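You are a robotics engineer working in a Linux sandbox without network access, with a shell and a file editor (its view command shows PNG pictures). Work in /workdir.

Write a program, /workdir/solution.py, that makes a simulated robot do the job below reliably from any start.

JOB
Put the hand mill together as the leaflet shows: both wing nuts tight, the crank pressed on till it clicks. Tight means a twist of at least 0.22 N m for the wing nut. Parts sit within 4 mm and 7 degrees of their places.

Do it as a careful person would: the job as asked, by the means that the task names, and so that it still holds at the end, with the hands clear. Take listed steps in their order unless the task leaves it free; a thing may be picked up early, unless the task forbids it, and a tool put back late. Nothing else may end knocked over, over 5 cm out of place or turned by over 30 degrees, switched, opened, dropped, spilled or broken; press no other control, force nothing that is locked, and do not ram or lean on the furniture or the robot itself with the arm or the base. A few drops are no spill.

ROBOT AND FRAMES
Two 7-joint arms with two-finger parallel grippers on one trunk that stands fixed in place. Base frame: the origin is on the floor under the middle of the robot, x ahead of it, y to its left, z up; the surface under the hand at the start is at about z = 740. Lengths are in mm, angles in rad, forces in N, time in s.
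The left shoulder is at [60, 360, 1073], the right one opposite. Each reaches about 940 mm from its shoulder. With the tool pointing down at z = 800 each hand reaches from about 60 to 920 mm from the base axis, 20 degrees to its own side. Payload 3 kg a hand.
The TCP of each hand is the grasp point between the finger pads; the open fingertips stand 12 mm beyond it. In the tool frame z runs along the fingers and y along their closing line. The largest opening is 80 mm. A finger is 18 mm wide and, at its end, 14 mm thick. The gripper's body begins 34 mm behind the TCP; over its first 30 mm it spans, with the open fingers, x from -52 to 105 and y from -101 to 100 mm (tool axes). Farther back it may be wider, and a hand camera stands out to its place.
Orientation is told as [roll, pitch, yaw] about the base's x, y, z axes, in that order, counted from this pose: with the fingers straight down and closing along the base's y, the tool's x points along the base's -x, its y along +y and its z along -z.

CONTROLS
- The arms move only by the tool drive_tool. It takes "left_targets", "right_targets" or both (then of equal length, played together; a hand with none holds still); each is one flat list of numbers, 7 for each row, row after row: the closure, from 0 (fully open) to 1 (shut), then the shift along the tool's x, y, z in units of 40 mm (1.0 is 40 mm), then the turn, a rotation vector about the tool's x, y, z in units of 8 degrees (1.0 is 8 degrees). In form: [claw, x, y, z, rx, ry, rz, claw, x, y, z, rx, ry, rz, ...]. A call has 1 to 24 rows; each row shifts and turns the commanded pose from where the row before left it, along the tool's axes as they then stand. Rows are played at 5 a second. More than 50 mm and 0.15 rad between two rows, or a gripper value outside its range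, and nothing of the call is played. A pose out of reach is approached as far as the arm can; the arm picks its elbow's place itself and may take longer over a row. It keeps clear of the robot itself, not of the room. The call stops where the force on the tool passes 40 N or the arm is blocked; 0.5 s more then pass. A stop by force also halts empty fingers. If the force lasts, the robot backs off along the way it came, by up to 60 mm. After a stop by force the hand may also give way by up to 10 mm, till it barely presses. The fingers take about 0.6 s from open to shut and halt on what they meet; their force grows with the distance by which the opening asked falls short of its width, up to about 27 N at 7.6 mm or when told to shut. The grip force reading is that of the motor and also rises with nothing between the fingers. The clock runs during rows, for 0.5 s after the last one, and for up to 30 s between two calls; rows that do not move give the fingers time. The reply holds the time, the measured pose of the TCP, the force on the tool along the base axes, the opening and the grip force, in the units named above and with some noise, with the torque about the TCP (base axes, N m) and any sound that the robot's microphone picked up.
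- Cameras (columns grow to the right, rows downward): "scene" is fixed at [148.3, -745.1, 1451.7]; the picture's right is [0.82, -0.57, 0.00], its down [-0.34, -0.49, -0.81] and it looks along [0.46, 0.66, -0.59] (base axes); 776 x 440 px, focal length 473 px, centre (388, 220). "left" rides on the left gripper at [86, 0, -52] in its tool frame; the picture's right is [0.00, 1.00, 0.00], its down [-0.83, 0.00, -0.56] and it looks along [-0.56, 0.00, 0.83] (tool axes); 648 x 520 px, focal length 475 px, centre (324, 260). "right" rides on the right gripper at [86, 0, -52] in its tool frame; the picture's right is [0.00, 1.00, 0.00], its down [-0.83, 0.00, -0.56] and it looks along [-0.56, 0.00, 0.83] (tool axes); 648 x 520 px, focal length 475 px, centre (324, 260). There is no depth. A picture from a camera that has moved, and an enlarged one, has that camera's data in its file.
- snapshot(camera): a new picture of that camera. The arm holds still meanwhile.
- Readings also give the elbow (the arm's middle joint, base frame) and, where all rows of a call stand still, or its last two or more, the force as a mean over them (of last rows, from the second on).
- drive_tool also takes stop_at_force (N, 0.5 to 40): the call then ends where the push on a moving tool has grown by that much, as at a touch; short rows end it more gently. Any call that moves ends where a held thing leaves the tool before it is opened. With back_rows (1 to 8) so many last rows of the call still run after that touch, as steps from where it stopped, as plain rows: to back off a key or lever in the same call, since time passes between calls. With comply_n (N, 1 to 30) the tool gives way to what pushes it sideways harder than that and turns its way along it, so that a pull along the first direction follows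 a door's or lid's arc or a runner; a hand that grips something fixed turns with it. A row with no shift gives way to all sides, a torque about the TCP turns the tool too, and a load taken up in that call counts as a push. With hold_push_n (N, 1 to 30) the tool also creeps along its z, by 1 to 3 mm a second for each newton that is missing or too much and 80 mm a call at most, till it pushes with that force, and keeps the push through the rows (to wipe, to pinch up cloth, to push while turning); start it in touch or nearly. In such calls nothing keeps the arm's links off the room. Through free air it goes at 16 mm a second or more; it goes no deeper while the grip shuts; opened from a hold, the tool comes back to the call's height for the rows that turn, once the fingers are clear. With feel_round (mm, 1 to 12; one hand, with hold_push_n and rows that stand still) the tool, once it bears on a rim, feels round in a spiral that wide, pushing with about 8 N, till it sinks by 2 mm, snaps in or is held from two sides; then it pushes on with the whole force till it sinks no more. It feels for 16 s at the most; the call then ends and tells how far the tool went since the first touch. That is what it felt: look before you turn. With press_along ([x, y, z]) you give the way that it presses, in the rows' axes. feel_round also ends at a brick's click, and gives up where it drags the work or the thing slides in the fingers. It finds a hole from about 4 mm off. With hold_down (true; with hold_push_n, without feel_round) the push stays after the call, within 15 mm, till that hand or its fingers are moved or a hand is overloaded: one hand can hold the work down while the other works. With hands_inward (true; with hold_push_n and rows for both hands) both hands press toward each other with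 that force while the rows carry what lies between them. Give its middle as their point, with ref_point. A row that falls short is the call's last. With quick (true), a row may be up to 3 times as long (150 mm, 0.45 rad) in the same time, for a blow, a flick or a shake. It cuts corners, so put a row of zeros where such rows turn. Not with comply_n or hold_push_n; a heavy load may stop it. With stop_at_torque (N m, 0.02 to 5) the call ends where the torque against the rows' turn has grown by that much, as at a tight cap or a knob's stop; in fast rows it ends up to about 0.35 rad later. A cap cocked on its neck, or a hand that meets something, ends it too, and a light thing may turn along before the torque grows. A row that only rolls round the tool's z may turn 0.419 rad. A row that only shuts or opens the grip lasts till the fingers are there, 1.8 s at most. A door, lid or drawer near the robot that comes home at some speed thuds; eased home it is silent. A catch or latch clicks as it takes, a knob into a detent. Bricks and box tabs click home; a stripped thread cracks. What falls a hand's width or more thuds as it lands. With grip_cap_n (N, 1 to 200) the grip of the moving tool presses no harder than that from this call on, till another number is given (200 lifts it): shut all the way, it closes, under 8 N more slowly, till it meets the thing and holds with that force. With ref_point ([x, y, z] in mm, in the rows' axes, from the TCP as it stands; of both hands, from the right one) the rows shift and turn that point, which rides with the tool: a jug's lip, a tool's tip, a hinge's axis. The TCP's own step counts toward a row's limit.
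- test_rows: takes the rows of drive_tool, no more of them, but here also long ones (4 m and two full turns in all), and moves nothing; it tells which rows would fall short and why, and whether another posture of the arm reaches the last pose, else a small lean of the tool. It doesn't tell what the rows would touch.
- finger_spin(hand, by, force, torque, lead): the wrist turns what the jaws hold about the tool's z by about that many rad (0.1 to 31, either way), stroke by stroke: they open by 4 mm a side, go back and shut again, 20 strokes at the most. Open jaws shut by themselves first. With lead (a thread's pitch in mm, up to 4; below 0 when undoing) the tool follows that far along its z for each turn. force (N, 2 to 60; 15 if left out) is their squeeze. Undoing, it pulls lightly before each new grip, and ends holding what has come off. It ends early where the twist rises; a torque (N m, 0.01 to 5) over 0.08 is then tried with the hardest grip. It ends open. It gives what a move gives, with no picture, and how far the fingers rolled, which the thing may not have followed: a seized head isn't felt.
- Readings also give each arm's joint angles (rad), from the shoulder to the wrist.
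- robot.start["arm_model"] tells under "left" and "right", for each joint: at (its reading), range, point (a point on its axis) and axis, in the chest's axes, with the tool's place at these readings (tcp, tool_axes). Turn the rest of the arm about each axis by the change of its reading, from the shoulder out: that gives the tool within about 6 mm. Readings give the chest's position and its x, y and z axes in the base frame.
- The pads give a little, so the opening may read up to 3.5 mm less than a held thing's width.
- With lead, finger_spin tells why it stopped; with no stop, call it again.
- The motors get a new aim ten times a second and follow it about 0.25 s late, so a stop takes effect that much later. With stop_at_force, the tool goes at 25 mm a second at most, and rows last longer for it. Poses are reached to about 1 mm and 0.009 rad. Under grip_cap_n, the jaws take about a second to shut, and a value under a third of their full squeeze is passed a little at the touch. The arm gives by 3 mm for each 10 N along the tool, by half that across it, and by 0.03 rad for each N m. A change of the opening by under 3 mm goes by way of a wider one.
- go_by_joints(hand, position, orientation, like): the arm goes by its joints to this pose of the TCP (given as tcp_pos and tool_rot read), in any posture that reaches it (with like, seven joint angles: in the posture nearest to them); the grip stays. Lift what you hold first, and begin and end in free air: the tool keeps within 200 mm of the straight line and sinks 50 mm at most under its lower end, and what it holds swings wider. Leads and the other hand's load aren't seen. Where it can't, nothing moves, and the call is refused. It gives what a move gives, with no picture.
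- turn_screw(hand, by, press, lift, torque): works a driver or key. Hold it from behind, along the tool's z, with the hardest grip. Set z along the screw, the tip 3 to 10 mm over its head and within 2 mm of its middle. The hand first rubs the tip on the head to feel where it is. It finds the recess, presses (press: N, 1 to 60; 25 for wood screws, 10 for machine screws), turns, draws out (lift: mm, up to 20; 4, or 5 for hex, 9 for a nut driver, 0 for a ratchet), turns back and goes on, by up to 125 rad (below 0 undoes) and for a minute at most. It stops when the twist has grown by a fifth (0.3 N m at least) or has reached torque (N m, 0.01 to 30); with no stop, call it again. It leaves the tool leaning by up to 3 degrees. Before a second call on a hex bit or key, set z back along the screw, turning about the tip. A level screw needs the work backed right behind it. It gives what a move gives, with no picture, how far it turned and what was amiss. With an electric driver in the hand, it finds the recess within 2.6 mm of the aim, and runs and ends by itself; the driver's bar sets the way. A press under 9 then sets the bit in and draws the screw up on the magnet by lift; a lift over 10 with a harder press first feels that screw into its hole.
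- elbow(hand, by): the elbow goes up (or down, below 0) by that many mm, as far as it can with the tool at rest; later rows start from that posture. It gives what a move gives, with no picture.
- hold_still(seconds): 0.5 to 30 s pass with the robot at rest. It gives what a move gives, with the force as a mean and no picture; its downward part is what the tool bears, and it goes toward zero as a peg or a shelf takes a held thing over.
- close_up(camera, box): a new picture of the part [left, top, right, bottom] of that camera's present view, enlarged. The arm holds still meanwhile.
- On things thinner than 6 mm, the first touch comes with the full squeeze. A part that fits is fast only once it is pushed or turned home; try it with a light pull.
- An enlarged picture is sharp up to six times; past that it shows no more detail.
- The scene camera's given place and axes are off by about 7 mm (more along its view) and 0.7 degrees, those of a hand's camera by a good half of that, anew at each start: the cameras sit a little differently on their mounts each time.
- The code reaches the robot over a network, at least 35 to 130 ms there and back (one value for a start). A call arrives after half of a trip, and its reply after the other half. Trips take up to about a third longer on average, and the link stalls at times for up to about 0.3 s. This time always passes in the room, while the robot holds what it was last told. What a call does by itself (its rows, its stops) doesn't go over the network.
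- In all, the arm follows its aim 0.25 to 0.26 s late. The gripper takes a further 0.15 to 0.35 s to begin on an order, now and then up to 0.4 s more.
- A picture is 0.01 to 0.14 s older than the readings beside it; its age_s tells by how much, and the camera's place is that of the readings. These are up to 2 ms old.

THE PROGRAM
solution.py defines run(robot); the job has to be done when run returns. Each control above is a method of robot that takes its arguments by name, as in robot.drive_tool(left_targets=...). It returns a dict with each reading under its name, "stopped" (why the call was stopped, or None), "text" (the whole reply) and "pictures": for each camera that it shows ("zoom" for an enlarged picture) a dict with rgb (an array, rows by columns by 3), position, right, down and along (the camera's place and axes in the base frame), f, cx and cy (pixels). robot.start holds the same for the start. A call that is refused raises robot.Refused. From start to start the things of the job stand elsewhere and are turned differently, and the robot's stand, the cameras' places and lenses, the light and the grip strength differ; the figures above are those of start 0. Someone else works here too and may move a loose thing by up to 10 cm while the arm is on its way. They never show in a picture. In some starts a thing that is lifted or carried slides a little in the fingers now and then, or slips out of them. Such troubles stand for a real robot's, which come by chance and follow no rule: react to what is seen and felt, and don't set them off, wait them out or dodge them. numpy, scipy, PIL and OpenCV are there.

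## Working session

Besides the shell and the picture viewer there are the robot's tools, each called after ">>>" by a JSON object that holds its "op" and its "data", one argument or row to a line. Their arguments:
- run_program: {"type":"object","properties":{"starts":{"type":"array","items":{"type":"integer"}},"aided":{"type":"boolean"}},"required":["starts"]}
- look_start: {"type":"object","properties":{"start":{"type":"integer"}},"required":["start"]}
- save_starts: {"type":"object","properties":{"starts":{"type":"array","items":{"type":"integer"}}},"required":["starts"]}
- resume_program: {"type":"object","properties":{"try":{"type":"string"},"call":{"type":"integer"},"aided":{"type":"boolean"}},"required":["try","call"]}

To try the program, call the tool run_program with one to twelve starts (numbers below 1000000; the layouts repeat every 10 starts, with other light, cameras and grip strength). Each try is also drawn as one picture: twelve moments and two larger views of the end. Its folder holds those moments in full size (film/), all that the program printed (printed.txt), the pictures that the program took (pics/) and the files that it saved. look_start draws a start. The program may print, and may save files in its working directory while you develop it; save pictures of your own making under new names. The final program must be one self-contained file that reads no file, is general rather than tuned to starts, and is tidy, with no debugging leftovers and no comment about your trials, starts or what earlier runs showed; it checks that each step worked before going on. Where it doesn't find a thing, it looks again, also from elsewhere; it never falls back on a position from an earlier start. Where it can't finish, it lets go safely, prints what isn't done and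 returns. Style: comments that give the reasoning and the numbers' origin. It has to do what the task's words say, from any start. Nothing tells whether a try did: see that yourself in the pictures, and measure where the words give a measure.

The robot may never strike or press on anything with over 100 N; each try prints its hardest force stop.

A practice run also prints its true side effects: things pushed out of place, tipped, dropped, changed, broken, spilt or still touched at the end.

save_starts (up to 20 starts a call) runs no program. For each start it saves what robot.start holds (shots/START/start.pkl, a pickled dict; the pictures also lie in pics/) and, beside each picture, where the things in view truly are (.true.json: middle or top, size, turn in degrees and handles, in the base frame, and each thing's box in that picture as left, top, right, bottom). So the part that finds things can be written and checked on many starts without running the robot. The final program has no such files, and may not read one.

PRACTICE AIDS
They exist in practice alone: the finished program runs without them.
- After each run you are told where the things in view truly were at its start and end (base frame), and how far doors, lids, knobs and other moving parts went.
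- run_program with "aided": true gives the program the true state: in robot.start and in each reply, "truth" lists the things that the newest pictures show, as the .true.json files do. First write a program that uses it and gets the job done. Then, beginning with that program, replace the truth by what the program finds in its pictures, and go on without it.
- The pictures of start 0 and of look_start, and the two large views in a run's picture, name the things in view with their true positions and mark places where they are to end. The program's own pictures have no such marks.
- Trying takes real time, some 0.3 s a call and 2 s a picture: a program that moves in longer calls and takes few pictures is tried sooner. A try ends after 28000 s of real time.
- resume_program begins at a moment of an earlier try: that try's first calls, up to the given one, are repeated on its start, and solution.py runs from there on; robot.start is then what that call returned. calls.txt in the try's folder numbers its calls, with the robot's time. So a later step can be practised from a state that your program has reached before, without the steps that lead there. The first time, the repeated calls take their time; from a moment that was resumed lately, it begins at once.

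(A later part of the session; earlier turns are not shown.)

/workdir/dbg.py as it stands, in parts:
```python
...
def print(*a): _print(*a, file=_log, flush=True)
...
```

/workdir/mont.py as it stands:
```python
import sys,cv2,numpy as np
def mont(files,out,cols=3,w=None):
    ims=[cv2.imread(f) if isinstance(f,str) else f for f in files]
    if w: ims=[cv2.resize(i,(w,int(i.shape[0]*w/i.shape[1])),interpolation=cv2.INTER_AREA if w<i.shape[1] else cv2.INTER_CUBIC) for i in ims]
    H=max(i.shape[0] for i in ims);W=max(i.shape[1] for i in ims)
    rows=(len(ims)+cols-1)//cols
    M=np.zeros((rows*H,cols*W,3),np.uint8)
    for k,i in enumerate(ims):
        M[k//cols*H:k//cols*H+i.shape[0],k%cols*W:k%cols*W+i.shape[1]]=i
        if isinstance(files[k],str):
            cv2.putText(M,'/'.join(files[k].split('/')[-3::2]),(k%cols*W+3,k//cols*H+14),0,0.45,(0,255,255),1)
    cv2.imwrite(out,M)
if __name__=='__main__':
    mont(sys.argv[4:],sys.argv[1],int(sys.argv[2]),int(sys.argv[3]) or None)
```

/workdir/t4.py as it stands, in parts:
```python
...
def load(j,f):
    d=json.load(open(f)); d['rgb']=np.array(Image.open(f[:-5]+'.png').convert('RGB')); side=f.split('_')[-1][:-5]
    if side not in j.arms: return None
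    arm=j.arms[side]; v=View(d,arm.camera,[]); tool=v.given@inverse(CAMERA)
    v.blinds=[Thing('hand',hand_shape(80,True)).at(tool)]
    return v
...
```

```bash
cd /workdir && cat src/70_job.py; cat dbg.py
```

```text
# ----------------------------------------------------------------------------
# The job.
# ----------------------------------------------------------------------------
TRIES = 7
TIGHT = 0.32  # N m; 0.22 is asked for, and the rest is margin for the reading's noise
# Where to try next, across the axis, if a part is stopped at its entry; its holes have 0.5 mm of play.
FEELS = [(0, 0), (0, 0), (0.8, 0), (-0.8, 0), (0, 0.8), (0, -0.8), (1.2, 1.2), (-1.2, -1.2), (1.2, -1.2), (-1.2, 1.2)]


class Job(Bench):
    def watch(self, part):
        """Brings the other hand's camera to where it sees the part go on."""
        observer = self.other(self.arms[part.side])
        target, heading, dip, reach = part.watch
        goal = viewpoint(apply(self.mill.pose, target), heading, dip, reach)
        if distance(observer.tool, goal) > 5:
            self.put_back(observer)
            observer.jaws(80)
            self.travel(observer, goal)

    def both_views(self, arm, part):
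        """From the side of each hand; one view alone tells little about the depth along it."""
        return [self.look(arm), self.look(self.other(arm), part.middle, part.shape.size / 2 + 35)]

    def offset(self, part):
        """How far out along its axis a part is from its home, and how far off that axis (mm, rad)."""
        T = inverse(self.home(part)) @ part.pose
        return T[1, 3], norm(T[[0, 2], 3]), angle_between(T[:3, 1], Y)

    def inspect(self, arm, part):
        """Measures a part that has been let go on the mill."""
        self.watch(part)
        guesses = [self.home(part, self.offset(part)[0], roll) for roll in part.turns]
        if self.best_fit(part, guesses, guesses[0], [1, 4, 1, 0.03, 0.2, 0.03], self.both_views(arm, part)) < SEEN:
            part.lost()
            raise Setback(f"the {part.name} is not on the mill")

    def slide_on(self, arm, part):
        """Brings the held part along its axis onto the mill, to where it can be let go."""
        def tool(offset, aside=(0, 0)):
            return arm.carrying(self.home(part, offset, arm.grip.roll) @ pose((aside[0], 0, aside[1])))

        self.travel(arm, tool(part.entry + 16))
        self.watch(part)
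        for aside in FEELS:
            for standoff in (10, 5, 5):
                if not self.measure(arm, self.both_views(arm, part)):
                    raise Setback(f"the {part.name} cannot be made out in the fingers")
                offset, off_axis, tilt = self.offset(part)
                if part.entry + 1 < offset < part.entry + 11 and off_axis < 1 and tilt < 0.02:
                    break
                arm.move(tool(part.entry + standoff), step=5, stop_at_force=part.force)
                arm.settle(tool(part.entry + standoff))
            arm.settle(tool(part.entry + 2.5, aside), near=0.25)
            arm.heard = ""
            arm.move(tool(part.release, aside), step=4, stop_at_force=part.force)
            if self.offset(part)[0] < part.release + part.leeway:
                return
            arm.move(tool(part.entry + 6), step=4)
        raise Setback(f"the {part.name} does not go on")

    def push_home(self, arm, part):
        """Pushes a part on with the fingertips.  The hand leans by 30 degrees, so that their
        edge leads, 14 mm ahead of the TCP and 6 mm under it."""
        back, height, opening = part.push
        upright = self.home(part)

        def tool(offset):
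            return upright @ pose((0, offset + back + 13.8, height + 6), axes_from(leaning(np.pi / 6), Y))

        arm.jaws(opening)
        for force in (10, 15, 20):
            start = tool(self.offset(part)[0] + 10)
            self.travel(arm, start)
            arm.settle(start, near=0.7)
            arm.move(tool(-5), step=4, stop_at_force=force)
            offset = (arm.tool - tool(0))[:3, 3] @ upright[:3, 1]
            part.pose = self.home(part, max(offset, 0))
            arm.move(tool(offset + 15), step=8)
            if offset < 2:
                break
        arm.move(backed(arm.tool, 40), step=12)

    def turn_nut(self, arm, nut, angle, **options):
        """Turns the hand about the stud; an angle above 0 is clockwise."""
        seat = self.home(nut)
        riding = inverse(seat) @ arm.tool
        angles = np.linspace(0, angle, int(np.ceil(abs(angle) / 0.135)) + 1)[1:]
        return arm.follow([rolled(seat, -a) @ riding for a in angles], **options)

    def nut_roll(self, nut, way):
        """How far a direction is turned clockwise about the stud from straight up."""
        x, _, z = self.home(nut)[:3, :3].T @ way
        return 1.2 + wrap(np.arctan2(-x, z) - 1.2)

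    def grip_nut(self, arm, nut, offset, roll):
        """Turns the open hand so that the wings are between the fingers, and grips the hub."""
        grip = nut.grips[0]
        self.turn_nut(arm, nut, roll - self.nut_roll(nut, arm.tool[:3, 0]))
        nut.pose = self.home(nut, offset, -roll)
        if distance(arm.tool, nut.pose @ grip.pose) > 15:
            arm.move(backed(nut.pose @ grip.pose, 25), step=10)
            arm.move(nut.pose @ grip.pose, step=5, stop_at_force=5)
        arm.settle(nut.pose @ grip.pose, near=0.5)
        arm.jaws(0)
        if abs(arm.opening - grip.width) > 3:
            self.let_go(arm, nut.let_go)
            raise Setback("the wing nut is not between the fingers")

    def tighten(self, arm, nut):
        """Half a turn at a time: then the wings are between the fingers again for the next grip."""
        axis, grip = self.home(nut)[:3, 1], nut.grips[0]

        def roll():
            return self.nut_roll(nut, arm.tool[:3, 0])

        if not (arm.held and arm.grip is grip):
            self.let_go(arm, nut.let_go)
            self.travel(arm, backed(self.home(nut) @ grip.pose, 55))
            self.inspect(arm, nut)
            self.grip_nut(arm, nut, self.offset(nut)[0], self.nut_roll(nut, nut.pose[:3, 2]) % np.pi)
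        offset = min(self.offset(nut)[0], nut.thread)
        arm.held = None  # the stud holds it from here on
        for _ in range(22):
            seated = not self.turn_nut(arm, nut, max(np.pi - max(roll() - 0.3, 0), 0.1),
                                       hold_push_n=4, stop_at_torque=0.12)
            offset = 0 if seated and offset < 2 else max(offset - 0.5, 0)
            while seated and roll() < 3.7:
                self.turn_nut(arm, nut, 0.08)
                if arm.reading("torque") @ axis > TIGHT - 0.05 and arm.twist(axis) > TIGHT:
                    return self.let_go(arm, nut.let_go)
            arm.jaws(nut.let_go)
            # On a seated nut the hub slips till the wings lie against the fingers' edges, 0.5 rad behind.
            self.grip_nut(arm, nut, offset, roll() - np.pi - 0.3 * seated)
        self.let_go(arm, nut.let_go)
        raise Setback("the wing nut does not get tight")

    def crank_arcs(self, crank, grip, room):
        """The tool's clear ways round from the crank's level position till it hangs.  The handle
        turns between the pads; only at the end the hand leans along, away from where the handle is headed."""
        level = self.home(crank, 0, grip.roll)
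        down = np.pi / 2 * np.sign(level[2, 2])
        for whole, short in itertools.product((down, -3 * down), (0, 0.4)):
            angles = np.linspace(0, whole - short * np.sign(whole), int(abs(whole) / 0.08))
            poses = []
            for angle in angles[1:]:
                lean = np.sign(whole) * max(0.45 - abs(angles[-1] - angle) / 2, 0)
                handle = apply(rolled(level, angle), (95, 0, 0)) - apply(rolled(level, lean), (95, 0, 0))
                poses.append((shifted(rolled(level, lean) @ grip.pose, handle), rolled(level, angle)))
            if all(min(room.gap(tool, crank.let_go), room.gap_of(crank, T)) > 8 for tool, T in poses):
                yield [tool for tool, _ in poses]

    def in_cranks_way(self, thing):
        crank = self.parts[6]
        if crank.done or thing.name == "crank":
            return False
        return not any(self.crank_arcs(crank, crank.grips[1], Room([thing], self.table)))

    def caught(self, arm, crank):
        """Tries the crank's catch with a light pull.  That also draws back the auger, which has
        given way by its end play."""
        way = self.home(crank)[:3, 1]
        for _ in range(12):
            arm.move(shifted(arm.tool, way * 1.5))
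            if arm.force() @ way < -3:
                arm.move(shifted(arm.tool, -way * 1))
                return True
        return False

    def finish_crank(self, arm, crank):
        if not (re.search("snap|click", arm.heard) and self.caught(arm, crank)):
            arm.move(arm.carrying(self.home(crank, crank.entry + 10, arm.grip.roll)), step=4)
            crank.on_mill = False
            raise Setback("the crank did not click")
        # Let go as it is, it would swing; so it is led down in a light grip.
        room = Room(self.known(self.mill, *(part for part in self.parts if part.on_mill)), self.table)
        start = inverse(self.home(crank, 0, arm.grip.roll) @ arm.grip.pose) @ arm.tool
        arm.held = None
        for poses in self.crank_arcs(crank, arm.grip, room):
            poses = [tool @ start for tool in poses]
            if arm.reaches(poses):
                arm.jaws(0, grip_cap_n=5)
                arm.follow(poses)
                break
        arm.jaws(crank.let_go, grip_cap_n=200)
        self.let_go(arm, crank.let_go)
        crank.pose = self.home(crank, 0, np.pi / 2)

    def mount(self, part):
        arm = self.arms[part.side]
        if not part.on_mill:
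            if not (arm.held is part and arm.grip.roll is not None) and not self.pick(arm, part, to_mount=True):
                self.set_aside(part)
                raise Setback(f"the {part.name} had to be moved first")
            self.slide_on(arm, part)
            part.on_mill = True
        if isinstance(part, WingNut):
            self.tighten(arm, part)
        elif isinstance(part, Crank) and arm.held:
            self.finish_crank(arm, part)
        elif arm.held:
            self.let_go(arm, part.let_go)
        if part.push:
            self.push_home(arm, part)
        self.inspect(arm, part)
        offset, off_axis, tilt = self.offset(part)
        if np.hypot(offset, off_axis) > 3.5 or tilt > 0.1:
            part.on_mill = not isinstance(part, Hopper)  # the others can be pushed on; this one is lifted off again
            raise Setback(f"the {part.name} is not home")
        part.done = True

    def in_the_way(self, part):
        """Whether a part could not be gripped any more once the parts before it are on the mill."""
        before = self.parts[:self.parts.index(part)]
        things = [*self.known(part, *before), *(other.at(self.home(other, 0, np.pi / 2 * isinstance(other, Crank)))
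                                                for other in before)]
        return not self.holds(self.arms[part.side], part, Room(things, self.table), True) or self.in_cranks_way(part)

    def make_room(self, part):
        if part.pose is None:
            self.find(self.arms[part.side], part)
        if self.arms[part.side].held is part or self.in_the_way(part):
            self.set_aside(part)

    def persist(self, step, *what):
        """Tries a step again and again; after two tries with the same grip, from a new one."""
        for tries in range(TRIES):
            try:
                if tries and tries % 2 == 0:
                    for arm in self.arms.values():
                        if not (arm.held and arm.held.on_mill):
                            self.put_back(arm)
                            self.park(arm)
                return step(*what)
            except Setback as setback:
                if tries == TRIES - 1:
                    raise
                print(f"Trying again: {setback}.")

    def assemble(self):
        first_views = [self.view(self.arms[side], self.robot.start["pictures"][side]) for side in ("right", "left")]
        self.persist(self.find_mill, first_views)
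        self.persist(self.survey)
        for part in self.parts[3:]:
            self.persist(self.make_room, part)
        *inner, near_nut, far_nut, crank, hopper = self.parts
        # The second nut draws the bridge on, so the first is tried again after it.
        for part in (*inner, near_nut, far_nut, near_nut, crank, hopper):
            self.persist(self.mount, part)

    def clear_hands(self):
        """Puts down or lets go of what is still held, and takes the hands away."""
        for arm in self.arms.values():
            with contextlib.suppress(Setback, self.robot.Refused):
                if arm.held and arm.held.on_mill:
                    self.let_go(arm, arm.held.let_go)
                self.put_back(arm)
            with contextlib.suppress(Setback, self.robot.Refused):
                self.park(arm)


def run(robot):
    job = Job(robot)
    try:
        job.assemble()
    except (Setback, robot.Refused) as setback:
        print(f"Stopped: {setback}.")
    job.clear_hands()
    missing = [part.name for part in job.parts if not part.done]
    print("Not done: " + ", ".join(missing) if missing else "Done: the mill is put together.")


# ======================= development harness (not part of the final program) =======================
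import time as _time, traceback as _tb, pickle as _pickle
np.set_printoptions(precision=1, suppress=True, linewidth=200)
_log = open('log.txt', 'w'); _print = print
def print(*a): _print(*a, file=_log, flush=True)
_S = dict(n=0, truth=[], job=None, t0=_time.time(), calls=0)
def _t(): return '[%4.0f #%d]' % (_S['job'].arms['left'].readings['time_s'], _S['calls'])
def _draw(view, things, tag):
    im = np.clip(np.exp(view.log) - 10, 0, 255).astype(np.uint8)[:, :, ::-1].copy()
    for t in things:
        for u, v in view.edge_points(t, [o for o in _S['job'].known() if o is not t and o.name != t.name or (o.name == 'wing nut' and o is not t)])[1]:
            cv2.circle(im, (int(u * 16), int(v * 16)), 10, (0, 255, 0), -1, cv2.LINE_AA, 4)
    _S['n'] += 1
    cv2.imwrite('d%03d_%s.jpg' % (_S['n'], tag.replace(' ', '')), im)
    return _S['n']
def _truth(thing):
    c = [t for t in _S['truth'] if thing.name.split()[0] in t['name']] if thing.name != 'mill' and thing.pose is not None else []
    if not c: return ''
    t = min(c, key=lambda t: norm(vec(*t['centre']) - thing.middle))
    return ' err%s tilt%s' % (thing.middle - t['centre'], t['tilt'])
class _Robot:
    def __init__(self, robot): self.r = robot; self.start = robot.start; self.Refused = robot.Refused
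    def __getattr__(self, name):
        def call(**k):
            _S['calls'] += 1
            if _S['calls'] > 1600 or _time.time() - _S['t0'] > 3600: raise RuntimeError('dev cap')
            r = getattr(self.r, name)(**k)
            if r.get('truth'): _S['truth'] = r['truth']
            if name == 'test_rows' and 'every row' not in r['text'] and _S.get('lastreach') != _t()[:5]: _S['lastreach'] = _t()[:5]; print('      reach:', re.sub(r'row [\d, ]+\(', '(', r['text'])[:110].replace('\n', ' '))
            if name == 'drive_tool':
                side = 'left' if 'left_targets' in k else 'right'
                h = re.findall('heard: .*', r['text'])
                h += re.findall('.*leant.*', r['text'])
                if h or (r['stopped'] and not re.search('as much as was asked|by the amount asked', r['stopped'])):
                    print('    ', _t(), 'STOP', str(r['stopped'])[:250], h, np.array(r[side + '_force']), np.array(r[side + '_tcp_pos']), r[side + '_opening'])
            return r
        return call
def _wrap(cls, name, after=None, before=None):
    f = getattr(cls, name)
    def g(self, *a, **k):
        if before: before(self, *a, **k)
        r = f(self, *a, **k)
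        if after: after(self, r, *a, **k)
        return r
    setattr(cls, name, g)
_fit = fit
def fit(views, loose, *a, **k):
    _S['share'] = _fit(views, loose, *a, **k); return _S['share']
_init = Job.__init__
def _i(self, robot): _S['job'] = self; _init(self, robot)
Job.__init__ = _i
def _sight(self, r, view, thing, **k):
    if r and not _S.get('quiet'): print(_t(), 'saw', thing.name, thing.middle, 's%.2f' % self.score, _truth(thing), _draw(view, [thing], thing.name))
    elif not r and not _S.get('quiet'): print(_t(), 'no', thing.name, 's%.2f' % self.score, _draw(view, [], 'no' + thing.name))
_wrap(Bench, 'sight', _sight)
def _sv(self, r):
    _S['quiet'] = 0
    print(_t(), 'survey', '; '.join('%s %s' % (t.name, t.middle.round().astype(int)) for t in self.known(self.mill)))
_wrap(Bench, 'survey', _sv, lambda self: _S.update(quiet=1))
_wrap(Bench, 'find_mill', lambda self, r, v: print(_t(), 'mill', self.mill.pose[:3, 3], turn_vector(self.mill.pose[:3, :3]) * 1e3, 'e%.2f' % _S['share'][0], [np.r_[a.camera.mount[:3, 3], turn_vector(a.camera.mount[:3, :3]) * 1e3] for a in self.arms.values()]))
def _ms(self, r, arm, views):
    p = arm.held; e = arm.grip.pose @ arm.hold; T = inverse(self.home(p, 0, arm.grip.roll or 0)) @ p.pose
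    print(_t(), ' held', p.name, _S['bf'], 'slide', e[:3, 3], turn_vector(e[:3, :3]) * 1e3, 'rel', T[:3, 3], turn_vector(T[:3, :3]) * 1e3, _truth(p), [_draw(v, [p, self.mill], 'held' + p.name) for v in views]); _S['bf'] = ''
_wrap(Bench, 'measure', _ms)
_S['bf'] = ''
_wrap(Bench, 'best_fit', lambda self, r, part, g, fr, sl, views: _S.update(bf=_S['bf'] + 'e%.2f ' % r, views=views))
_wrap(Bench, 'feel_mills_height', lambda self, r, arm: print(_t(), 'felt %.1f -> %.1f' % (r, self.mill.pose[2, 3] + r)))
_insp = Job.inspect
def _inspect(self, arm, p):
    try: _insp(self, arm, p)
    finally:
        print(_t(), ' inspect', p.name, _S['bf'], *([np.array(self.offset(p)) * (1, 1, 1e3), _truth(p)] if p.pose is not None else []), [_draw(v, [p] if p.pose is not None else [], 'insp' + p.name) for v in _S['views']]); _S['bf'] = ''
Job.inspect = _inspect
_wrap(Arm, 'force', lambda self, r: print(_t(), '   force', r, self.tool[:3, 3], self.opening))
_wrap(Part, 'lost', before=lambda self: print(_t(), 'LOST', self.name, self.middle, [(t['centre'], t['tilt'], t['yaw']) for t in _S['truth'] if self.name.split()[0] in t['name']]))
_wrap(Bench, 'pick', lambda self, r, arm, part, to_mount: print(_t(), 'pick', part.name, r, arm.opening, part.grips.index(arm.grip) if r else ''))
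_wrap(Bench, 'put_down', lambda self, r, *a: print(_t(), 'put down'))
_mv = Arm.move
def _move(self, *g, **k):
    r = _mv(self, *g, **k)
    if 'stop_at_force' in k and (not r or _S.get('v')):
        print(_t(), '   touch', self.side, 'left', (g[-1][:3, 3] - self.tool[:3, 3]), 'F', self.reading('force'), 'w', self.opening)
    return r
Arm.move = _move
_wrap(Job, 'slide_on', lambda self, r, arm, p: print(_t(), 'on', p.name, np.array(self.offset(p)) * (1, 1, 1e3)))
_wrap(Job, 'push_home', lambda self, r, arm, p: print(_t(), 'pushed', p.name, np.array(self.offset(p))))
_wrap(Arm, 'twist', lambda self, r, axis: print(_t(), '   twist %.2f' % r, self.opening))
def _tn(self, r, arm, nut, angle, **k):
    if k and (not r or _S.get('v')): print(_t(), '   stroke', r, 'roll %.2f' % self.nut_roll(nut, arm.tool[:3, 0]), apply(inverse(self.home(nut)), arm.tool[:3, 3]), arm.reading('force'), 'T%.2f' % arm.reading('torque')[1], arm.opening)
_wrap(Job, 'turn_nut', _tn)
_wrap(Job, 'mount', lambda self, r, p: print(_t(), '== DONE', p.name, 'real %.0f' % (_time.time() - _S['t0'])))
_run = run
def run(robot):
    try: _run(_Robot(robot))
    except Exception: print(_tb.format_exc())
    _print(''.join(l for l in open('log.txt') if l.startswith(('Trying', 'Stopped', 'Not done', 'Done', 'Traceback', 'RuntimeError')))[-600:])
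```

```bash
cd /workdir && ls runs | tail -30; grep -l "left the tool" runs/*/log.txt runs/*/printed.txt 2>/dev/null; for f in $(grep -l "left the tool" runs/*/log.txt); do echo == $f; grep -B4 -A3 "left the tool" $f | cut -c1-260; done; cat e3.py
```

```text
022_start0
023_start0
024_start0
025_start0
025_start1
025_start4
025_start6
026_start0
027_start30
027_start31
027_start32
027_start33
027_start34
027_start35
027_start36
027_start37
027_start38
027_start39
028_start40
028_start41
028_start42
028_start43
028_start44
028_start45
028_start46
028_start47
028_start48
028_start49
028_start50
028_start51
runs/027_start35/log.txt
runs/027_start39/log.txt
== runs/027_start35/log.txt
[ 923 #669]  inspect wing nut e0.84  [0.5 0.4 6.6]  err[ 0.3 -0.5  0.2] tilt90 [52, 53]
[ 923 #669] == DONE wing nut real 1133
[ 928 #673] saw crank [ 606.8 -380.4  752.9] s1.44  err[ 0.8 -0.4  0.9] tilt90 54
[ 937 #680] pick crank True 23.5 1
     [ 937 #682] STOP stopped in row 8 (right hand): the held thing left the tool; the commanded pose is now the measured one [] [-0.4 -0.2  0.2] [ 694.8 -333.8  826.1] 0.0
[ 939 #682] LOST crank [ 644.6 -332.2  821.6] [([626.0, -391.0, 752.0], 90, -151.0)]
Trying again: the crank slipped out of the fingers.
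[ 945 #686] saw crank [ 627.7 -391.3  752.5] s1.54  err[ 1.7 -0.3  0.5] tilt90 55
== runs/027_start39/log.txt
[ 313 #276] saw wing nut [829.2 197.2 750.2] s1.68  err[ 1.2  0.2 -0.8] tilt0 34
[ 326 #288] pick wing nut True 14.2 0
[ 334 #295]  held wing nut e0.88  slide [-0.5  2.   0.1] [38.2  5.3  6.2] rel [-0.3 33.1  0.8] [35.4  4.6 12. ]  err[-0.1  0.4 -0.6] tilt90 [35, 36]
[ 339 #303]  held wing nut e0.88  slide [-0.4  1.9 -0.3] [48.   8.3  6.9] rel [ 0.1 24.  -0.8] [8.3 4.9 0.6]  err[-0.6  0.3 -0.5] tilt92 [37, 38]
     [ 341 #306] STOP stopped in row 1 (left hand): the held thing left the tool; the commanded pose is now the measured one [] [0.3 0.1 0.3] [591.1 143.9 879.9] 0.0
[ 342 #306] LOST wing nut [590.7 142.3 880.1] [([633.0, 93.0, 747.0], 90, 142.0), ([820.0, 315.0, 751.0], 0, -98.0)]
Trying again: the wing nut slipped out of the fingers.
[ 349 #310] no wing nut s0.84 39

def run(robot):
    robot=_Robot(robot); j=Job(robot); L,R=j.arms['left'],j.arms['right']
    rng=np.random.default_rng(int(robot.start['pictures']['left']['rgb'].sum()))
    try:
        j.find_mill([j.view(j.arms[s], robot.start["pictures"][s]) for s in ("right","left")]); j.survey()
        if rng.random()<0.4:
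            nut=j.parts[4]; g=nut.grips[0]; j.watch(nut); L.jaws(48); j.travel(L,j.home(nut,31)@g.pose); L.move(j.home(nut,3)@g.pose,step=4)
            def show(tag): print(_t(),tag,'%.2f'%j.nut_roll(nut,L.tool[:3,0]),apply(inverse(j.home(nut)),L.tool[:3,3]),(L.reading('joint angles')*57.3),L.reading('elbow'),re.findall('.*short.*',L.readings['text']))
            for k in range(12):
                r=j.nut_roll(nut,L.tool[:3,0]); show('at  ')
                j.turn_nut(L,nut,np.pi-max(r-0.3,0)); show('fwd ')
                r=j.nut_roll(nut,L.tool[:3,0])-np.pi
                j.turn_nut(L,nut,-np.pi); show('back'); L.settle(j.home(nut,3,-r)@g.pose,near=0.5)
            L.move(backed(L.tool,60)); j.park(L)
        for p in [j.parts[i] for i in (2,1,3,4,5,0,7,6)]:
            try:
                arm=j.arms[p.side]; j.park(j.other(arm))
                if not j.pick(arm,p,True): continue
                goal=arm.carrying(j.home(p,p.entry+16,arm.grip.roll))
                poses=next(j.room(arm).routes(arm,goal)); u=rng.random(); n=len(poses) if u<0.4 else int(rng.random()*len(poses))+1
                arm.follow(poses[:n]); at=p.middle; arm.held=None; arm.jaws(min(arm.opening+12,80)); arm.follow([arm.tool]*8); p.pose=None
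                arm.jaws(80); arm.move(backed(arm.tool,40))
                j.travel(arm,viewpoint(vec(*at[:2],740),0,1.1,450)); v=j.look(arm); n_=_draw(v,[],'drop'+p.name)
                print(_t(),'DROP',p.name,at,[(t['centre'],t['tilt'],t['yaw']) for t in _S['truth'] if p.name.split()[0] in t['name']],n_)
                t=[t for t in _S['truth'] if p.name.split()[0] in t['name']]
            except Setback as e: print('setback',p.name,e)
    except Exception: print(_tb.format_exc())
```

View /workdir/start0/pics/000_scene.png

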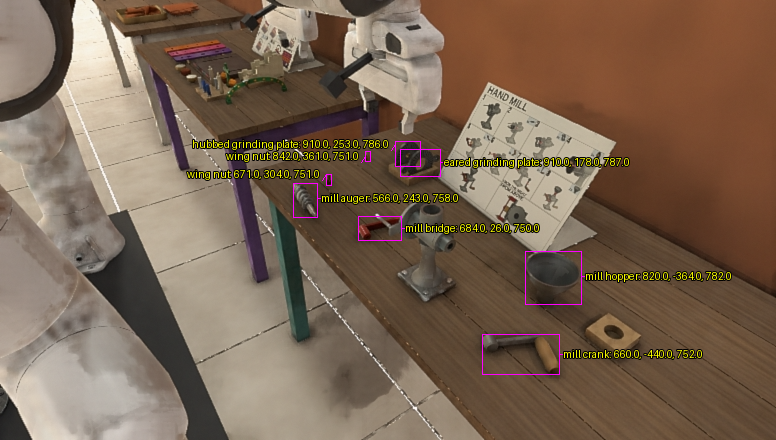

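```bash
cd /workdir && for p in hubbed eared bridge "wing" auger hopper crank; do echo "== $p"; grep -h "DROP $p" runs/028*/log.txt | sed 's/.*DROP//' | cut -c1-150; done; cat off.py; cat t4.py | head -40
```

```text
== hubbed
 hubbed plate [647.7 -65.7 879.5] [([666.0, 60.0, 754.0], 180, -1.0)] 3
 hubbed plate [694.6 -12.9 931. ] [([616.0, 5.0, 754.0], 180, 66.0)] 3
 hubbed plate [909.8 347.9 900.8] [([895.0, 493.0, 754.0], 180, -16.0)] 3
 hubbed plate [648.2  35.2 879.5] [([649.0, 102.0, 754.0], 179, 97.0)] 3
 hubbed plate [672.  -38.  932.1] [([552.0, 170.0, 14.0], 180, 14.0)] 3
 hubbed plate [783.7 149.8 930.7] [([765.0, 215.0, 754.0], 180, 141.0)] 3
 hubbed plate [884.3 208.6 936. ] [([854.0, 253.0, 754.0], 180, 103.0)] 3
 hubbed plate [647.8  33.9 882.3] [([647.0, 86.0, 754.0], 180, 90.0)] 3
 hubbed plate [740.7  95.3 928.7] [([629.0, 230.0, 783.0], 90, 20.0)] 3
 hubbed plate [909.  453.5 835.5] [([909.0, 419.0, 798.0], 40, -90.0)] 3
 hubbed plate [710.3  10.3 930. ] [([661.0, 67.0, 754.0], 180, -82.0)] 3
 hubbed plate [906.7 251.1 865. ] [([879.0, 322.0, 754.0], 180, 116.0)] 3
== eared
 eared plate [890.4 176.6 838.7] [([885.0, 131.0, 758.0], 19, -92.0)] 5
 eared plate [649.5 -52.3 880.4] [([651.0, -52.0, 783.0], 90, 0.0)] 5
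 eared plate [695.   99.5 890.3] [([694.0, 100.0, 783.0], 90, 6.0)] 5
 eared plate [868.8 278.8 863. ] [([861.0, 278.0, 807.0], 90, 100.0)] 5
 eared plate [648.6 -50.2 881.1] [([649.0, -51.0, 783.0], 90, 13.0)] 5
 eared plate [767.6 102.4 932.3] [([798.0, 151.0, 759.0], 159, 84.0)] 5
 eared plate [707.7   7.7 888.9] [([757.0, 56.0, 758.0], 161, 87.0)] 5
 eared plate [779.9 201.1 888.1] [([780.0, 201.0, 783.0], 90, -24.0)] 5
 eared plate [648.8  -2.5 877.8] [([647.0, -3.0, 783.0], 90, 14.0)] 5
 eared plate [652.4 -52.  880.6] [([651.0, -52.0, 783.0], 90, 0.0)] 5
 eared plate [650.6 -52.1 881.3] [([678.0, -51.0, 783.0], 90, 0.0)] 5
== bridge
 bridge [672.5  78.5 879.2] [([673.0, 79.0, 750.0], 90, 59.0)] 7
 bridge [650.5  67.1 880.5] [([646.0, -29.0, 750.0], 90, 93.0)] 7
 bridge [638.7 -17.9 880.3] [([639.0, -17.0, 750.0], 90, 46.0)] 7
 bridge [649.1  17.9 881.8] [([648.0, 18.0, 750.0], 90, 50.0)] 7
 bridge [745.4  25.4 785.9] [([742.0, 10.0, 750.0], 90, 76.0)] 7
 bridge [671.6  92.5 851.3] [([692.0, 103.0, 771.0], 69, -53.0)] 7
 bridge [649.2  17.  878.9] [([621.0, 138.0, 750.0], 90, 152.0)] 7
 bridge [648.3 181.9 862.4] [([648.0, 183.0, 750.0], 90, 60.0)] 6
 bridge [646.1   5.5 839.1] [([647.0, 7.0, 750.0], 90, 55.0)] 7
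== wing
 wing nut [648.8 203.2 806.9] [([842.0, 361.0, 751.0], 0, -107.0), ([648.0, 197.0, 751.0], 0, -118.0)] 14
 wing nut [813.6 273.4 799.3] [([811.0, 274.0, 753.0], 41, -120.0), ([648.0, 197.0, 751.0], 0, -118.0)] 16
 wing nut [709.3 -42.7 881.8] [([737.0, -37.0, 747.0], 90, 138.0), ([282.0, -58.0, 11.0], 0, -131.0)] 17
 wing nut [590.2  55.5 880.3] [([714.0, 154.0, 747.0], 90, -15.0), ([566.0, 22.0, 747.0], 90, 129.0)] 9
 wing nut [737.4 153.4 849.2] [([680.0, 88.0, 752.0], 6, 156.0), ([731.0, 106.0, 751.0], 0, 86.0)] 9
 wing nut [593.  -36.2 872.9] [([598.0, -49.0, 757.0], 63, 131.0), ([739.0, 298.0, 751.0], 0, 163.0)] 9
 wing nut [721.7  98.4 835.1] [([598.0, -49.0, 757.0], 63, 131.0), ([718.0, 11.0, 747.0], 90, 1.0)] 11
 wing nut [657.6 232.8 875.9] [([814.0, 347.0, 751.0], 0, 79.0), ([640.0, 271.0, 746.0], 115, -121.0)] 9
 wing nut [743.2 115.3 847. ] [([739.0, 67.0, 751.0], 0, 96.0), ([640.0, 271.0, 746.0], 115, -121.0)] 11
 wing nut [701.8 210.9 797. ] [([814.0, 117.0, 751.0], 0, 159.0), ([702.0, 181.0, 746.0], 115, -3.0)] 9
 wing nut [737.6 223.4 832.4] [([733.0, 213.0, 751.0], 0, -70.0), ([586.0, 60.0, 751.0], 0, -116.0)] 9
 wing nut [768.5 106.  788.5] [([767.0, 78.0, 747.0], 90, 170.0), ([782.0, 301.0, 751.0], 0, 12.0)] 9
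 wing nut [750.1 168.5 822.9] [([767.0, 78.0, 747.0], 90, 170.0), ([716.0, 145.0, 746.0], 115, 144.0)] 11
 wing nut [782.8 259.5 810.7] [([646.0, 119.0, 751.0], 0, 12.0), ([781.0, 251.0, 751.0], 0, -113.0)] 8
 wing nut [590.2 -44.4 879.8] [([842.0, 361.0, 751.0], 0, -107.0), ([543.0, -32.0, 747.0], 90, 165.0)] 14
 wing nut [710.3 -44.7 879.9] [([647.0, -18.0, 747.0], 90, -74.0), ([543.0, -32.0, 747.0], 90, 165.0)] 16
 wing nut [766.3 154.9 876. ] [([754.0, 86.0, 751.0], 0, 178.0), ([531.0, -60.0, 747.0], 90, -55.0)] 9
== auger
 auger [635.6   9.3 864. ] [([426.0, -58.0, 18.0], 90, 74.0)] 18
 auger [655.6  21.3 858.9] [([845.0, 118.0, 758.0], 90, -134.0)] 19
 auger [649.7  68.  880.3] [([651.0, 53.0, 768.0], 106, -87.0)] 11
 auger [573.  283.7 788. ] [([573.0, 283.0, 758.0], 90, 179.0)] 11
 auger [625.4 123.3 825.2] [([626.0, 122.0, 758.0], 90, -177.0)] 13
 auger [637.1  61.5 865.1] [([640.0, 86.0, 762.0], 85, 9.0)] 13
 auger [699.9  18.8 883.1] [([610.0, 287.0, 758.0], 90, 3.0)] 12
 auger [649.8  69.9 879.5] [([745.0, 73.0, 758.0], 90, -178.0)] 11
 auger [655.5  74.9 859.3] [([668.0, 85.0, 758.0], 90, -2.0)] 13
 auger [611.5 325.6 815.4] [([612.0, 326.0, 758.0], 90, -174.0)] 10
 auger [650.1 -30.8 880.9] [([640.0, -25.0, 767.0], 99, -33.0)] 18
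 auger [650.1 -30.7 880.8] [([612.0, -42.0, 761.0], 95, -91.0)] 11
== hopper
 hopper [ 648.8 -179.4  991. ] [([890.0, -1.0, 772.0], 65, 30.0)] 20
 hopper [ 680.4 -229.7  991.8] [([726.0, -156.0, 772.0], 65, 33.0)] 21
 hopper [648.4 -78.6 990.1] [([726.0, -182.0, 773.0], 65, -156.0)] 13
 hopper [ 683.6 -127.1  990.3] [([739.0, -39.0, 772.0], 65, 113.0)] 13
 hopper [ 648.9 -189.1  991.5] [([793.0, -386.0, 773.0], 64, 43.0)] 15
 hopper [ 786.  -244.8  922.7] [([819.0, -296.0, 773.0], 64, -26.0)] 15
 hopper [ 798.1 -177.1  853.2] [([796.0, -176.0, 782.0], 0, 39.0)] 14
 hopper [650.5 -79.3 989.5] [([663.0, -87.0, 965.0], 28, -53.0)] 13
 hopper [ 816.  -295.7  920. ] [([813.0, -299.0, 782.0], 0, 105.0)] 15
 hopper [647.9  20.4 990.3] [([967.0, -67.0, 773.0], 64, -50.0)] 12
 hopper [ 650.2 -178.2  990.7] [([-130.0, 576.0, 33.0], 64, -115.0)] 20
 hopper [ 649.1 -179.2  991.2] [([642.0, -163.0, 964.0], 31, 127.0)] 13
== crank
 crank [ 697.  -321.   881.8] [([692.0, -322.0, 752.0], 90, 177.0)] 22
 crank [ 698.  -321.3  881.4] [([685.0, -318.0, 752.0], 90, 177.0)] 23
 crank [ 696.1 -218.1  880.5] [([642.0, -266.0, 752.0], 90, 108.0)] 15
 crank [ 698.3 -220.   881.9] [([695.0, -222.0, 752.0], 90, 178.0)] 15
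 crank [ 696.5 -329.6  872.1] [([686.0, -317.0, 752.0], 90, 174.0)] 17
 crank [ 700.  -269.9  881.9] [([661.0, -312.0, 752.0], 90, 153.0)] 17
 crank [ 742.5 -331.1  786.5] [([740.0, -338.0, 752.0], 90, 166.0)] 16
 crank [ 696.3 -228.2  875. ] [([677.0, -233.0, 752.0], 90, 175.0)] 15
 crank [ 650.  -321.5  811.2] [([645.0, -327.0, 752.0], 90, 175.0)] 17
 crank [ 665.3 -179.3  839.3] [([664.0, -180.0, 752.0], 90, 172.0)] 14
 crank [ 695.3 -327.8  874. ] [([691.0, -326.0, 752.0], 90, 174.0)] 22
 crank [ 647.7 -359.2  828.2] [([647.0, -358.0, 752.0], 90, -180.0)] 15
import pickle,json,time,sys,glob
for f in sorted(glob.glob('/workdir/src/*.py')): exec(open(f).read())
from mont import mont
np.set_printoptions(precision=1,suppress=True,linewidth=170)
class Fake:
    Refused=Exception
    def __init__(s,n): s.start=pickle.load(open(f'/workdir/shots/{n}/start.pkl','rb'))
    def test_rows(s,**k): return {'text':'every row is in reach'}
def draw(view,things):
    im=np.clip(np.exp(view.log)-10,0,255).astype(np.uint8)[:,:,::-1].copy()
    for t in things:
        for u,v in view.edge_points(t,[o for o in things if o is not t])[1]: cv2.circle(im,(int(u*16),int(v*16)),10,(0,255,0),-1,cv2.LINE_AA,4)
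    return im
MILLS={0:(650,-130),1:(650,-130),2:(650,-30),3:(650,-30),4:(650,-130),5:(650,-80),6:(700,-80),7:(650,-30),8:(650,-80),9:(650,70)}
def world(s):
    """A job whose things are where the start pictures show them, corrected by the truth."""
    import os
    j=Job(Fake(s)); f=f'/workdir/v/w{s}.pkl'; things=[j.mill,j.leaflet,j.block,j.rack,*j.parts]
    if os.path.exists(f):
        for t,T in zip(things,pickle.load(open(f,'rb'))): t.pose=T
    else:
        tr=[]
        for c in ('scene','left','right'):
            for t in json.load(open(f'/workdir/shots/{s}/pics/000_{c}.true.json'))['things']:
                if not any(u['centre']==t['centre'] for u in tr): tr.append(t)
        j.mill.pose=pose((*MILLS[s%10],880))
        v=j.view(j.arms['right'],j.robot.start['pictures']['right']); j.sight(v,j.leaflet); j.sight(v,j.block)
        for p in j.parts:
            t=[t for t in tr if p.name.split()[0] in t['name']][0]; tr.remove(t); a=np.radians(t['yaw'])
            R={'auger':turn(Z*a),'eared':np.eye(3),'hubbed':np.eye(3),'bridge':turn(Z*(a-np.pi/2)),'wing':turn(Z*(a+np.pi/2))@UPRIGHT,'crank':turn(Z*(a-np.pi))@turn(X*np.pi),'hopper':UPRIGHT}[p.name.split()[0]]
            p.pose=pose(vec(*t['centre'])-R@p.shape.middle,R)
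        j.rack.pose=j.parts[1].pose
        pickle.dump([t.pose for t in things],open(f,'wb'))
    for a in j.arms.values():
        a.readings[a.side+'_tcp_pos']=[560,520*a.sign,1080]; a.readings[a.side+'_tool_rot']=[0,0,0]
    return j
exec(open('off.py').read())
import os
from PIL import Image
def load(j,f):
    d=json.load(open(f)); d['rgb']=np.array(Image.open(f[:-5]+'.png').convert('RGB')); side=f.split('_')[-1][:-5]
    if side not in j.arms: return None
    arm=j.arms[side]; v=View(d,arm.camera,[]); tool=v.given@inverse(CAMERA)
    v.blinds=[Thing('hand',hand_shape(80,True)).at(tool)]
    return v
if __name__=='__main__':
  for s in (0,4,6):
    j=world(s); j.view(j.arms['left'],j.robot.start['pictures']['left']).colours
    j.rack.pose=None; j.parts[1].pose=None
    log=open(f'runs/025_start{s}/log.txt').read(); m=re.findall(r'array\(\[(.*?)\]\)',log)
    for a,t in zip(j.arms.values(),m): six=np.array(eval(t)); a.camera.mount=nudge(np.r_[six[:3],six[3:]/1e3])
    for f in sorted(glob.glob(f'runs/025_start{s}/pics/*_left.json')):
        n=int(os.path.basename(f)[:3])
        if not 145<n<215: continue
        v=load(j,f); p=j.parts[2]
        if not v.inside(v.project(p.middle),20): continue
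        found=p.at(p.pose); share,=fit([v],[Loose(found,pose(found.middle),[2,2,.7,.02,.02,.3])],(4,2.5,1.5,1,.6),[])
        print(s,n,'%.2f %.2f'%(share,Silhouettes(v,p,j.known(p),740).match(found.pose,0)[0]),found.middle)
```

```bash
cd /workdir && grep -h "LOST" runs/02[5-8]*/log.txt | cut -c1-170; grep -h "pick hubbed\|pick eared" runs/02[78]*/log.txt | awk '{print $(NF-4),$NF}' | sort | uniq -c; python3 - <<'E'
import pickle,json
s=pickle.load(open('shots/0/start.pkl','rb'))
print(json.dumps(s['arm_model']['left'])[:1800])
print([t['name'] for t in json.load(open('shots/0/pics/000_scene.true.json'))['things']])
E
grep -n "STOP" runs/027_start33/log.txt | cut -c1-250; grep -B8 -A6 "STOP" runs/027_start33/log.txt | head -40 | cut -c1-220
```

```text
[ 321 #280] LOST wing nut [671.9 305.1 750.9] [([842.0, 361.0, 751.0], 0, -107.0), ([720.0, 278.0, 751.0], 0, -133.0)]
[1070 #816] LOST crank [ 608.8 -423.8  752.1] [([574.0, -489.0, 752.0], 90, 179.0)]
[1036 #761] LOST hopper [ 811.1 -251.6  782.6] [([765.0, -250.0, 782.0], 0, 15.0)]
[  73 #61] LOST wing nut [682.   85.4 751. ] [([699.0, 86.0, 751.0], 0, 160.0), ([794.0, 376.0, 751.0], 0, 69.0)]
[ 638 #460] LOST wing nut [795.3 376.2 750.9] [([590.0, 26.0, 880.0], 90, -180.0), ([794.0, 376.0, 751.0], 0, 69.0)]
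[ 303 #270] LOST wing nut [658.8  81.4 751.1] [([693.0, 43.0, 751.0], 0, -112.0), ([739.0, 298.0, 751.0], 0, 163.0)]
[ 939 #682] LOST crank [ 644.6 -332.2  821.6] [([626.0, -391.0, 752.0], 90, -151.0)]
[  92 #80] LOST wing nut [769.4 239.  785.9] [([774.0, 236.0, 753.0], 27, 71.0), ([820.0, 315.0, 751.0], 0, -98.0)]
[ 304 #268] LOST wing nut [770.2 230.7 750.7] [([828.0, 197.0, 751.0], 0, 73.0), ([820.0, 315.0, 751.0], 0, -98.0)]
[ 342 #306] LOST wing nut [590.7 142.3 880.1] [([633.0, 93.0, 747.0], 90, 142.0), ([820.0, 315.0, 751.0], 0, -98.0)]
[ 147 #118] LOST bridge [684.4  24.9 750.7] [([683.0, 22.0, 750.0], 90, 132.0)]
[ 159 #126] LOST bridge [683.3  19.9 750.9] [([683.0, 22.0, 750.0], 90, 132.0)]
[ 172 #134] LOST bridge [683.7  20.1 750.9] [([683.0, 22.0, 750.0], 90, 132.0)]
[ 184 #142] LOST bridge [683.1  19.9 750.8] [([683.0, 22.0, 750.0], 90, 132.0)]
[ 144 #111] LOST bridge [649.   -4.4 750.4] [([635.0, 11.0, 750.0], 90, 81.0)]
[ 159 #122] LOST bridge [635.7  11.4 750.3] [([635.0, 11.0, 750.0], 90, 81.0)]
[ 174 #133] LOST bridge [635.6  10.  750. ] [([635.0, 11.0, 750.0], 90, 81.0)]
[ 189 #144] LOST bridge [635.5  10.2 750.1] [([635.0, 11.0, 750.0], 90, 81.0)]
[ 337 #198] LOST bridge [684.4  26.2 750.6] [([676.0, 20.0, 750.0], 90, 73.0)]
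[ 350 #206] LOST bridge [676.7  19.3 750.7] [([676.0, 20.0, 750.0], 90, 73.0)]
[ 362 #214] LOST bridge [676.5  19.1 750.9] [([676.0, 20.0, 750.0], 90, 73.0)]
[ 375 #222] LOST bridge [676.4  19.  750.9] [([676.0, 20.0, 750.0], 90, 73.0)]
     21 eared 0
     22 hubbed 0
{"at": [0.08954, -0.05061, 0.04573, 1.93679, 0.00244, 1.25524, 0.13456], "range": [[-2.86234, 2.86234], [-1.72788, 1.72788], [-2.86234, 2.86234], [0.10472, 3.03687], [-2.86234, 2.86234], [-0.57596, 3.12414], [-3.64774, 2.07694]], "point": [[60.0, 360.0, 0.0], [60.0, 360.0, 0.0], [44.1, 361.4, 315.6], [125.7, 350.3, 319.8], [512.8, 297.8, 279.1], [512.8, 297.8, 279.1], [600.0, 286.0, 172.1]], "axis": [[0.0, 0.0, -1.0], [0.0893, 0.996, 0.0], [0.0504, -0.0045, -0.9987], [0.1347, 0.9909, 0.0023], [-0.9421, 0.1274, 0.3102], [0.134, 0.991, 0.0], [-0.0001, 0.0, 1.0]], "slides": [false, false, false, false, false, false, false], "tcp": [600.0, 286.0, 72.1], "tool_axes": [[-1.0, -0.0001, -0.0001], [-0.0001, 1.0, 0.0], [0.0001, 0.0, -1.0]]}
['mill auger', 'eared grinding plate', 'hubbed grinding plate', 'mill bridge', 'mill hopper', 'wing nut', 'wing nut', 'mill crank']
29:     [ 185 #150] STOP stopped in row 1 (left hand): the force on the tool passed its limit at 40 N (the readings are from after the stop); the commanded pose is now the measured one [] [ 0.3  0.2 -0.5] [641.3  -2.5 912.2] 12.7
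56:     [ 505 #365] STOP stopped in row 3 (left hand): the force on the tool passed its limit at 48 N (the readings are from after the stop); the commanded pose is now the measured one [] [-0.7  0.2  6.1] [588.3  25.5 896.1] 48.6
61:     [ 558 #398] STOP stopped in row 3 (left hand): the force on the tool passed its limit at 43 N (the readings are from after the stop); the commanded pose is now the measured one [] [-0.2  0.1  3.9] [589.1  26.1 895.3] 48.3
100:     [1002 #726] STOP None ['heard: snap'] [-0.4 -4.   0.1] [ 745.7 -197.9  884.8] 23.6
[ 156 #121] pushed auger [0. 0. 0.]
[ 156 #123]  inspect auger e0.82  [1.  0.5 3.1]  err[0.  1.3 1. ] tilt90 [11, 12]
[ 156 #123] == DONE auger real 185
[ 161 #127] saw eared plate [910.8 278.4 787.3] s1.72  err[0.8 0.4 0.3] tilt90 13
[ 170 #134] pick eared plate True 6.8 0
[ 175 #138]  held eared plate e0.82  slide [-0.7  0.7  0.5] [16.9  0.6 13. ] rel [-2.2 76.9 -0.1] [ 8.4 -4.6  4.2]  err[-0.7  0.6  0.4] tilt90 [14, 15]
[ 178 #143]  held eared plate e0.82  slide [-0.7  0.1  0.9] [ 4.8 -6.   7. ] rel [ 0.3 68.9  0.7] [-15.2  -7.1  -9.4]  err[-0.2  0.7  0.2] tilt91 [16, 17]
[ 185 #149] on eared plate [23.2  1.   2.8]
     [ 185 #150] STOP stopped in row 1 (left hand): the force on the tool passed its limit at 40 N (the readings are from after the stop); the commanded pose is now the measured one [] [ 0.3  0.2 -0.5] [641.3  -2.5 912.2
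[ 201 #158] pushed eared plate [0. 0. 0.]
[ 201 #160]  inspect eared plate e0.81  [-0.   1.1  2.2]  err[-0.2 -0.2  0.4] tilt90 [18, 19]
[ 201 #160] == DONE eared plate real 254
[ 207 #164] saw hubbed plate [908.6 350.4 787.2] s1.60  err[-1.4 -2.6  1.2] tilt90 20
[ 219 #175] pick hubbed plate True 7.3 0
[ 226 #180]  held hubbed plate e0.86  slide [ 1.2 -0.6 -0.2] [ -2.1 -36.4   5.3] rel [ 1.2 46.8 -0.8] [  3.4 -38.6  17.9]  err[-0.5 -0.9  0.8] tilt90 [21, 22]
--
[ 298 #252]  inspect bridge e0.79  [ 0.   0.6 26.1]  err[0.1 0.3 0.5] tilt90 [32, 33]
[ 298 #252] == DONE bridge real 379
[ 303 #256] saw wing nut [609.2 139.9 750.6] s1.75  err[ 0.2 -1.1 -0.4] tilt0 34
[ 313 #265] pick wing nut True 13.9 0
[ 324 #273]  held wing nut e0.88  slide [0.1 0.9 0.8] [12.2 -3.4 -1.8] rel [ 0.2 33.   1.6] [ 7.7 -9.1 -2.3]  err[-0.2  0.6  0.1] tilt90 [35, 36]
[ 329 #281]  held wing nut e0.87  slide [0.1 1.1 0.8] [10.5 -3.1 -1.7] rel [-0.1 23.6 -0. ] [-0.3 -2.7  6.8]  err[0.5 0.1 0.4] tilt91 [37, 38]
[ 335 #287]    touch left left [-0.6 -3.2  0.1] F [ 0.5  0.5 -0.5] w 13.9
[ 335 #287] on wing nut [6.7 0.6 3.9]
     [ 505 #365] STOP stopped in row 3 (left hand): the force on the tool passed its limit at 48 N (the readings are from after the stop); the commanded pose is now the measured one [] [-0.7  0.2  6.1] [588.3  25.5 896.1
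[ 507 #366]    touch left left [  1.2   4.5 -16. ] F [-0.1 -0.2  2.7] w 48.7
[ 508 #367]    touch left left [  0.8   3.3 -13.2] F [-0.1 -0.4  2.5] w 48.6
Trying again: the wing nut is not between the fingers.
[ 518 #376]  inspect wing nut e0.87  [1.1 0.6 5.4]  err[ 0.3 -0.4  0.4] tilt90 [39, 40]
     [ 558 #398] STOP stopped in row 3 (left hand): the force on the tool passed its limit at 43 N (the readings are from after the stop); the commanded pose is now the measured one [] [-0.2  0.1  3.9] [589.1  26.1 895.3
[ 560 #399]    touch left left [  0.2   3.2 -15.2] F [0.7 0.7 1.7] w 48.3
[ 562 #400]    touch left left [  0.9   3.1 -12.4] F [0.4 0.3 1.4] w 48.3
Trying again: the wing nut is not between the fingers.
[ 589 #416]  inspect wing nut e0.86  [0.2 0.4 5. ]  err[ 0.2 -0.2  0.3] tilt90 [41, 42]
[ 602 #425]    stroke False roll 1.18 [-0.6 13.5 -0.2] [ 0.4  0.5 -0.4] T0.01 13.1
[ 610 #434]    twist 0.21 13.4
--
[ 958 #679]    twist 0.27 13.4
[ 961 #683]    twist 0.57 14.1
[ 964 #687]  inspect wing nut e0.86  [0.1 0.4 5.8]  err[-0.1 -0.3  0.4] tilt90 [58, 59]
```

```bash
cd /workdir && grep -l "LOST bridge" runs/028*/log.txt; for f in $(grep -l "LOST bridge" runs/028*/log.txt); do grep -B2 "LOST bridge" $f | head -7| cut -c1-150; done; d=$(dirname $(grep -l "LOST bridge" runs/028*/log.txt | head -1)); ls $d/*nobridge*; python3 mont.py m.jpg 3 520 $(for f in $(grep -l "LOST bridge" runs/028*/log.txt); do ls $(dirname $f)/*nobridge* | sed -n 2p; done)
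```

```text
runs/028_start40/log.txt
runs/028_start41/log.txt
runs/028_start50/log.txt
[ 138 #111] DROP eared plate [890.4 176.6 838.7] [([885.0, 131.0, 758.0], 19, -92.0)] 5
[ 147 #118] no bridge s0.71 6
[ 147 #118] LOST bridge [684.4  24.9 750.7] [([683.0, 22.0, 750.0], 90, 132.0)]
[ 153 #122] saw bridge [683.3  19.9 750.9] s1.18  err[ 0.3 -2.1  0.9] tilt90 7
[ 159 #126] no bridge s0.72 8
[ 159 #126] LOST bridge [683.3  19.9 750.9] [([683.0, 22.0, 750.0], 90, 132.0)]
[ 165 #130] saw bridge [683.7  20.1 750.9] s1.17  err[ 0.7 -1.9  0.9] tilt90 9
[ 136 #105] DROP eared plate [649.5 -52.3 880.4] [([651.0, -52.0, 783.0], 90, 0.0)] 5
[ 144 #111] no bridge s0.61 6
[ 144 #111] LOST bridge [649.   -4.4 750.4] [([635.0, 11.0, 750.0], 90, 81.0)]
--
[ 155 #118] saw bridge [635.7  11.4 750.3] s1.16  err[0.7 0.4 0.3] tilt90 8
[ 159 #122] no bridge s0.95 9
[ 159 #122] LOST bridge [635.7  11.4 750.3] [([635.0, 11.0, 750.0], 90, 81.0)]
[ 328 #191] DROP eared plate [652.4 -52.  880.6] [([651.0, -52.0, 783.0], 90, 0.0)] 5
[ 337 #198] no bridge s0.78 6
[ 337 #198] LOST bridge [684.4  26.2 750.6] [([676.0, 20.0, 750.0], 90, 73.0)]
[ 343 #202] saw bridge [676.7  19.3 750.7] s1.23  err[ 0.7 -0.7  0.7] tilt90 7
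[ 350 #206] no bridge s0.71 8
[ 350 #206] LOST bridge [676.7  19.3 750.7] [([676.0, 20.0, 750.0], 90, 73.0)]
[ 356 #210] saw bridge [676.5  19.1 750.9] s1.19  err[ 0.5 -0.9  0.9] tilt90 9
runs/028_start40/d006_nobridge.jpg
runs/028_start40/d008_nobridge.jpg
runs/028_start40/d010_nobridge.jpg
runs/028_start40/d012_nobridge.jpg
```

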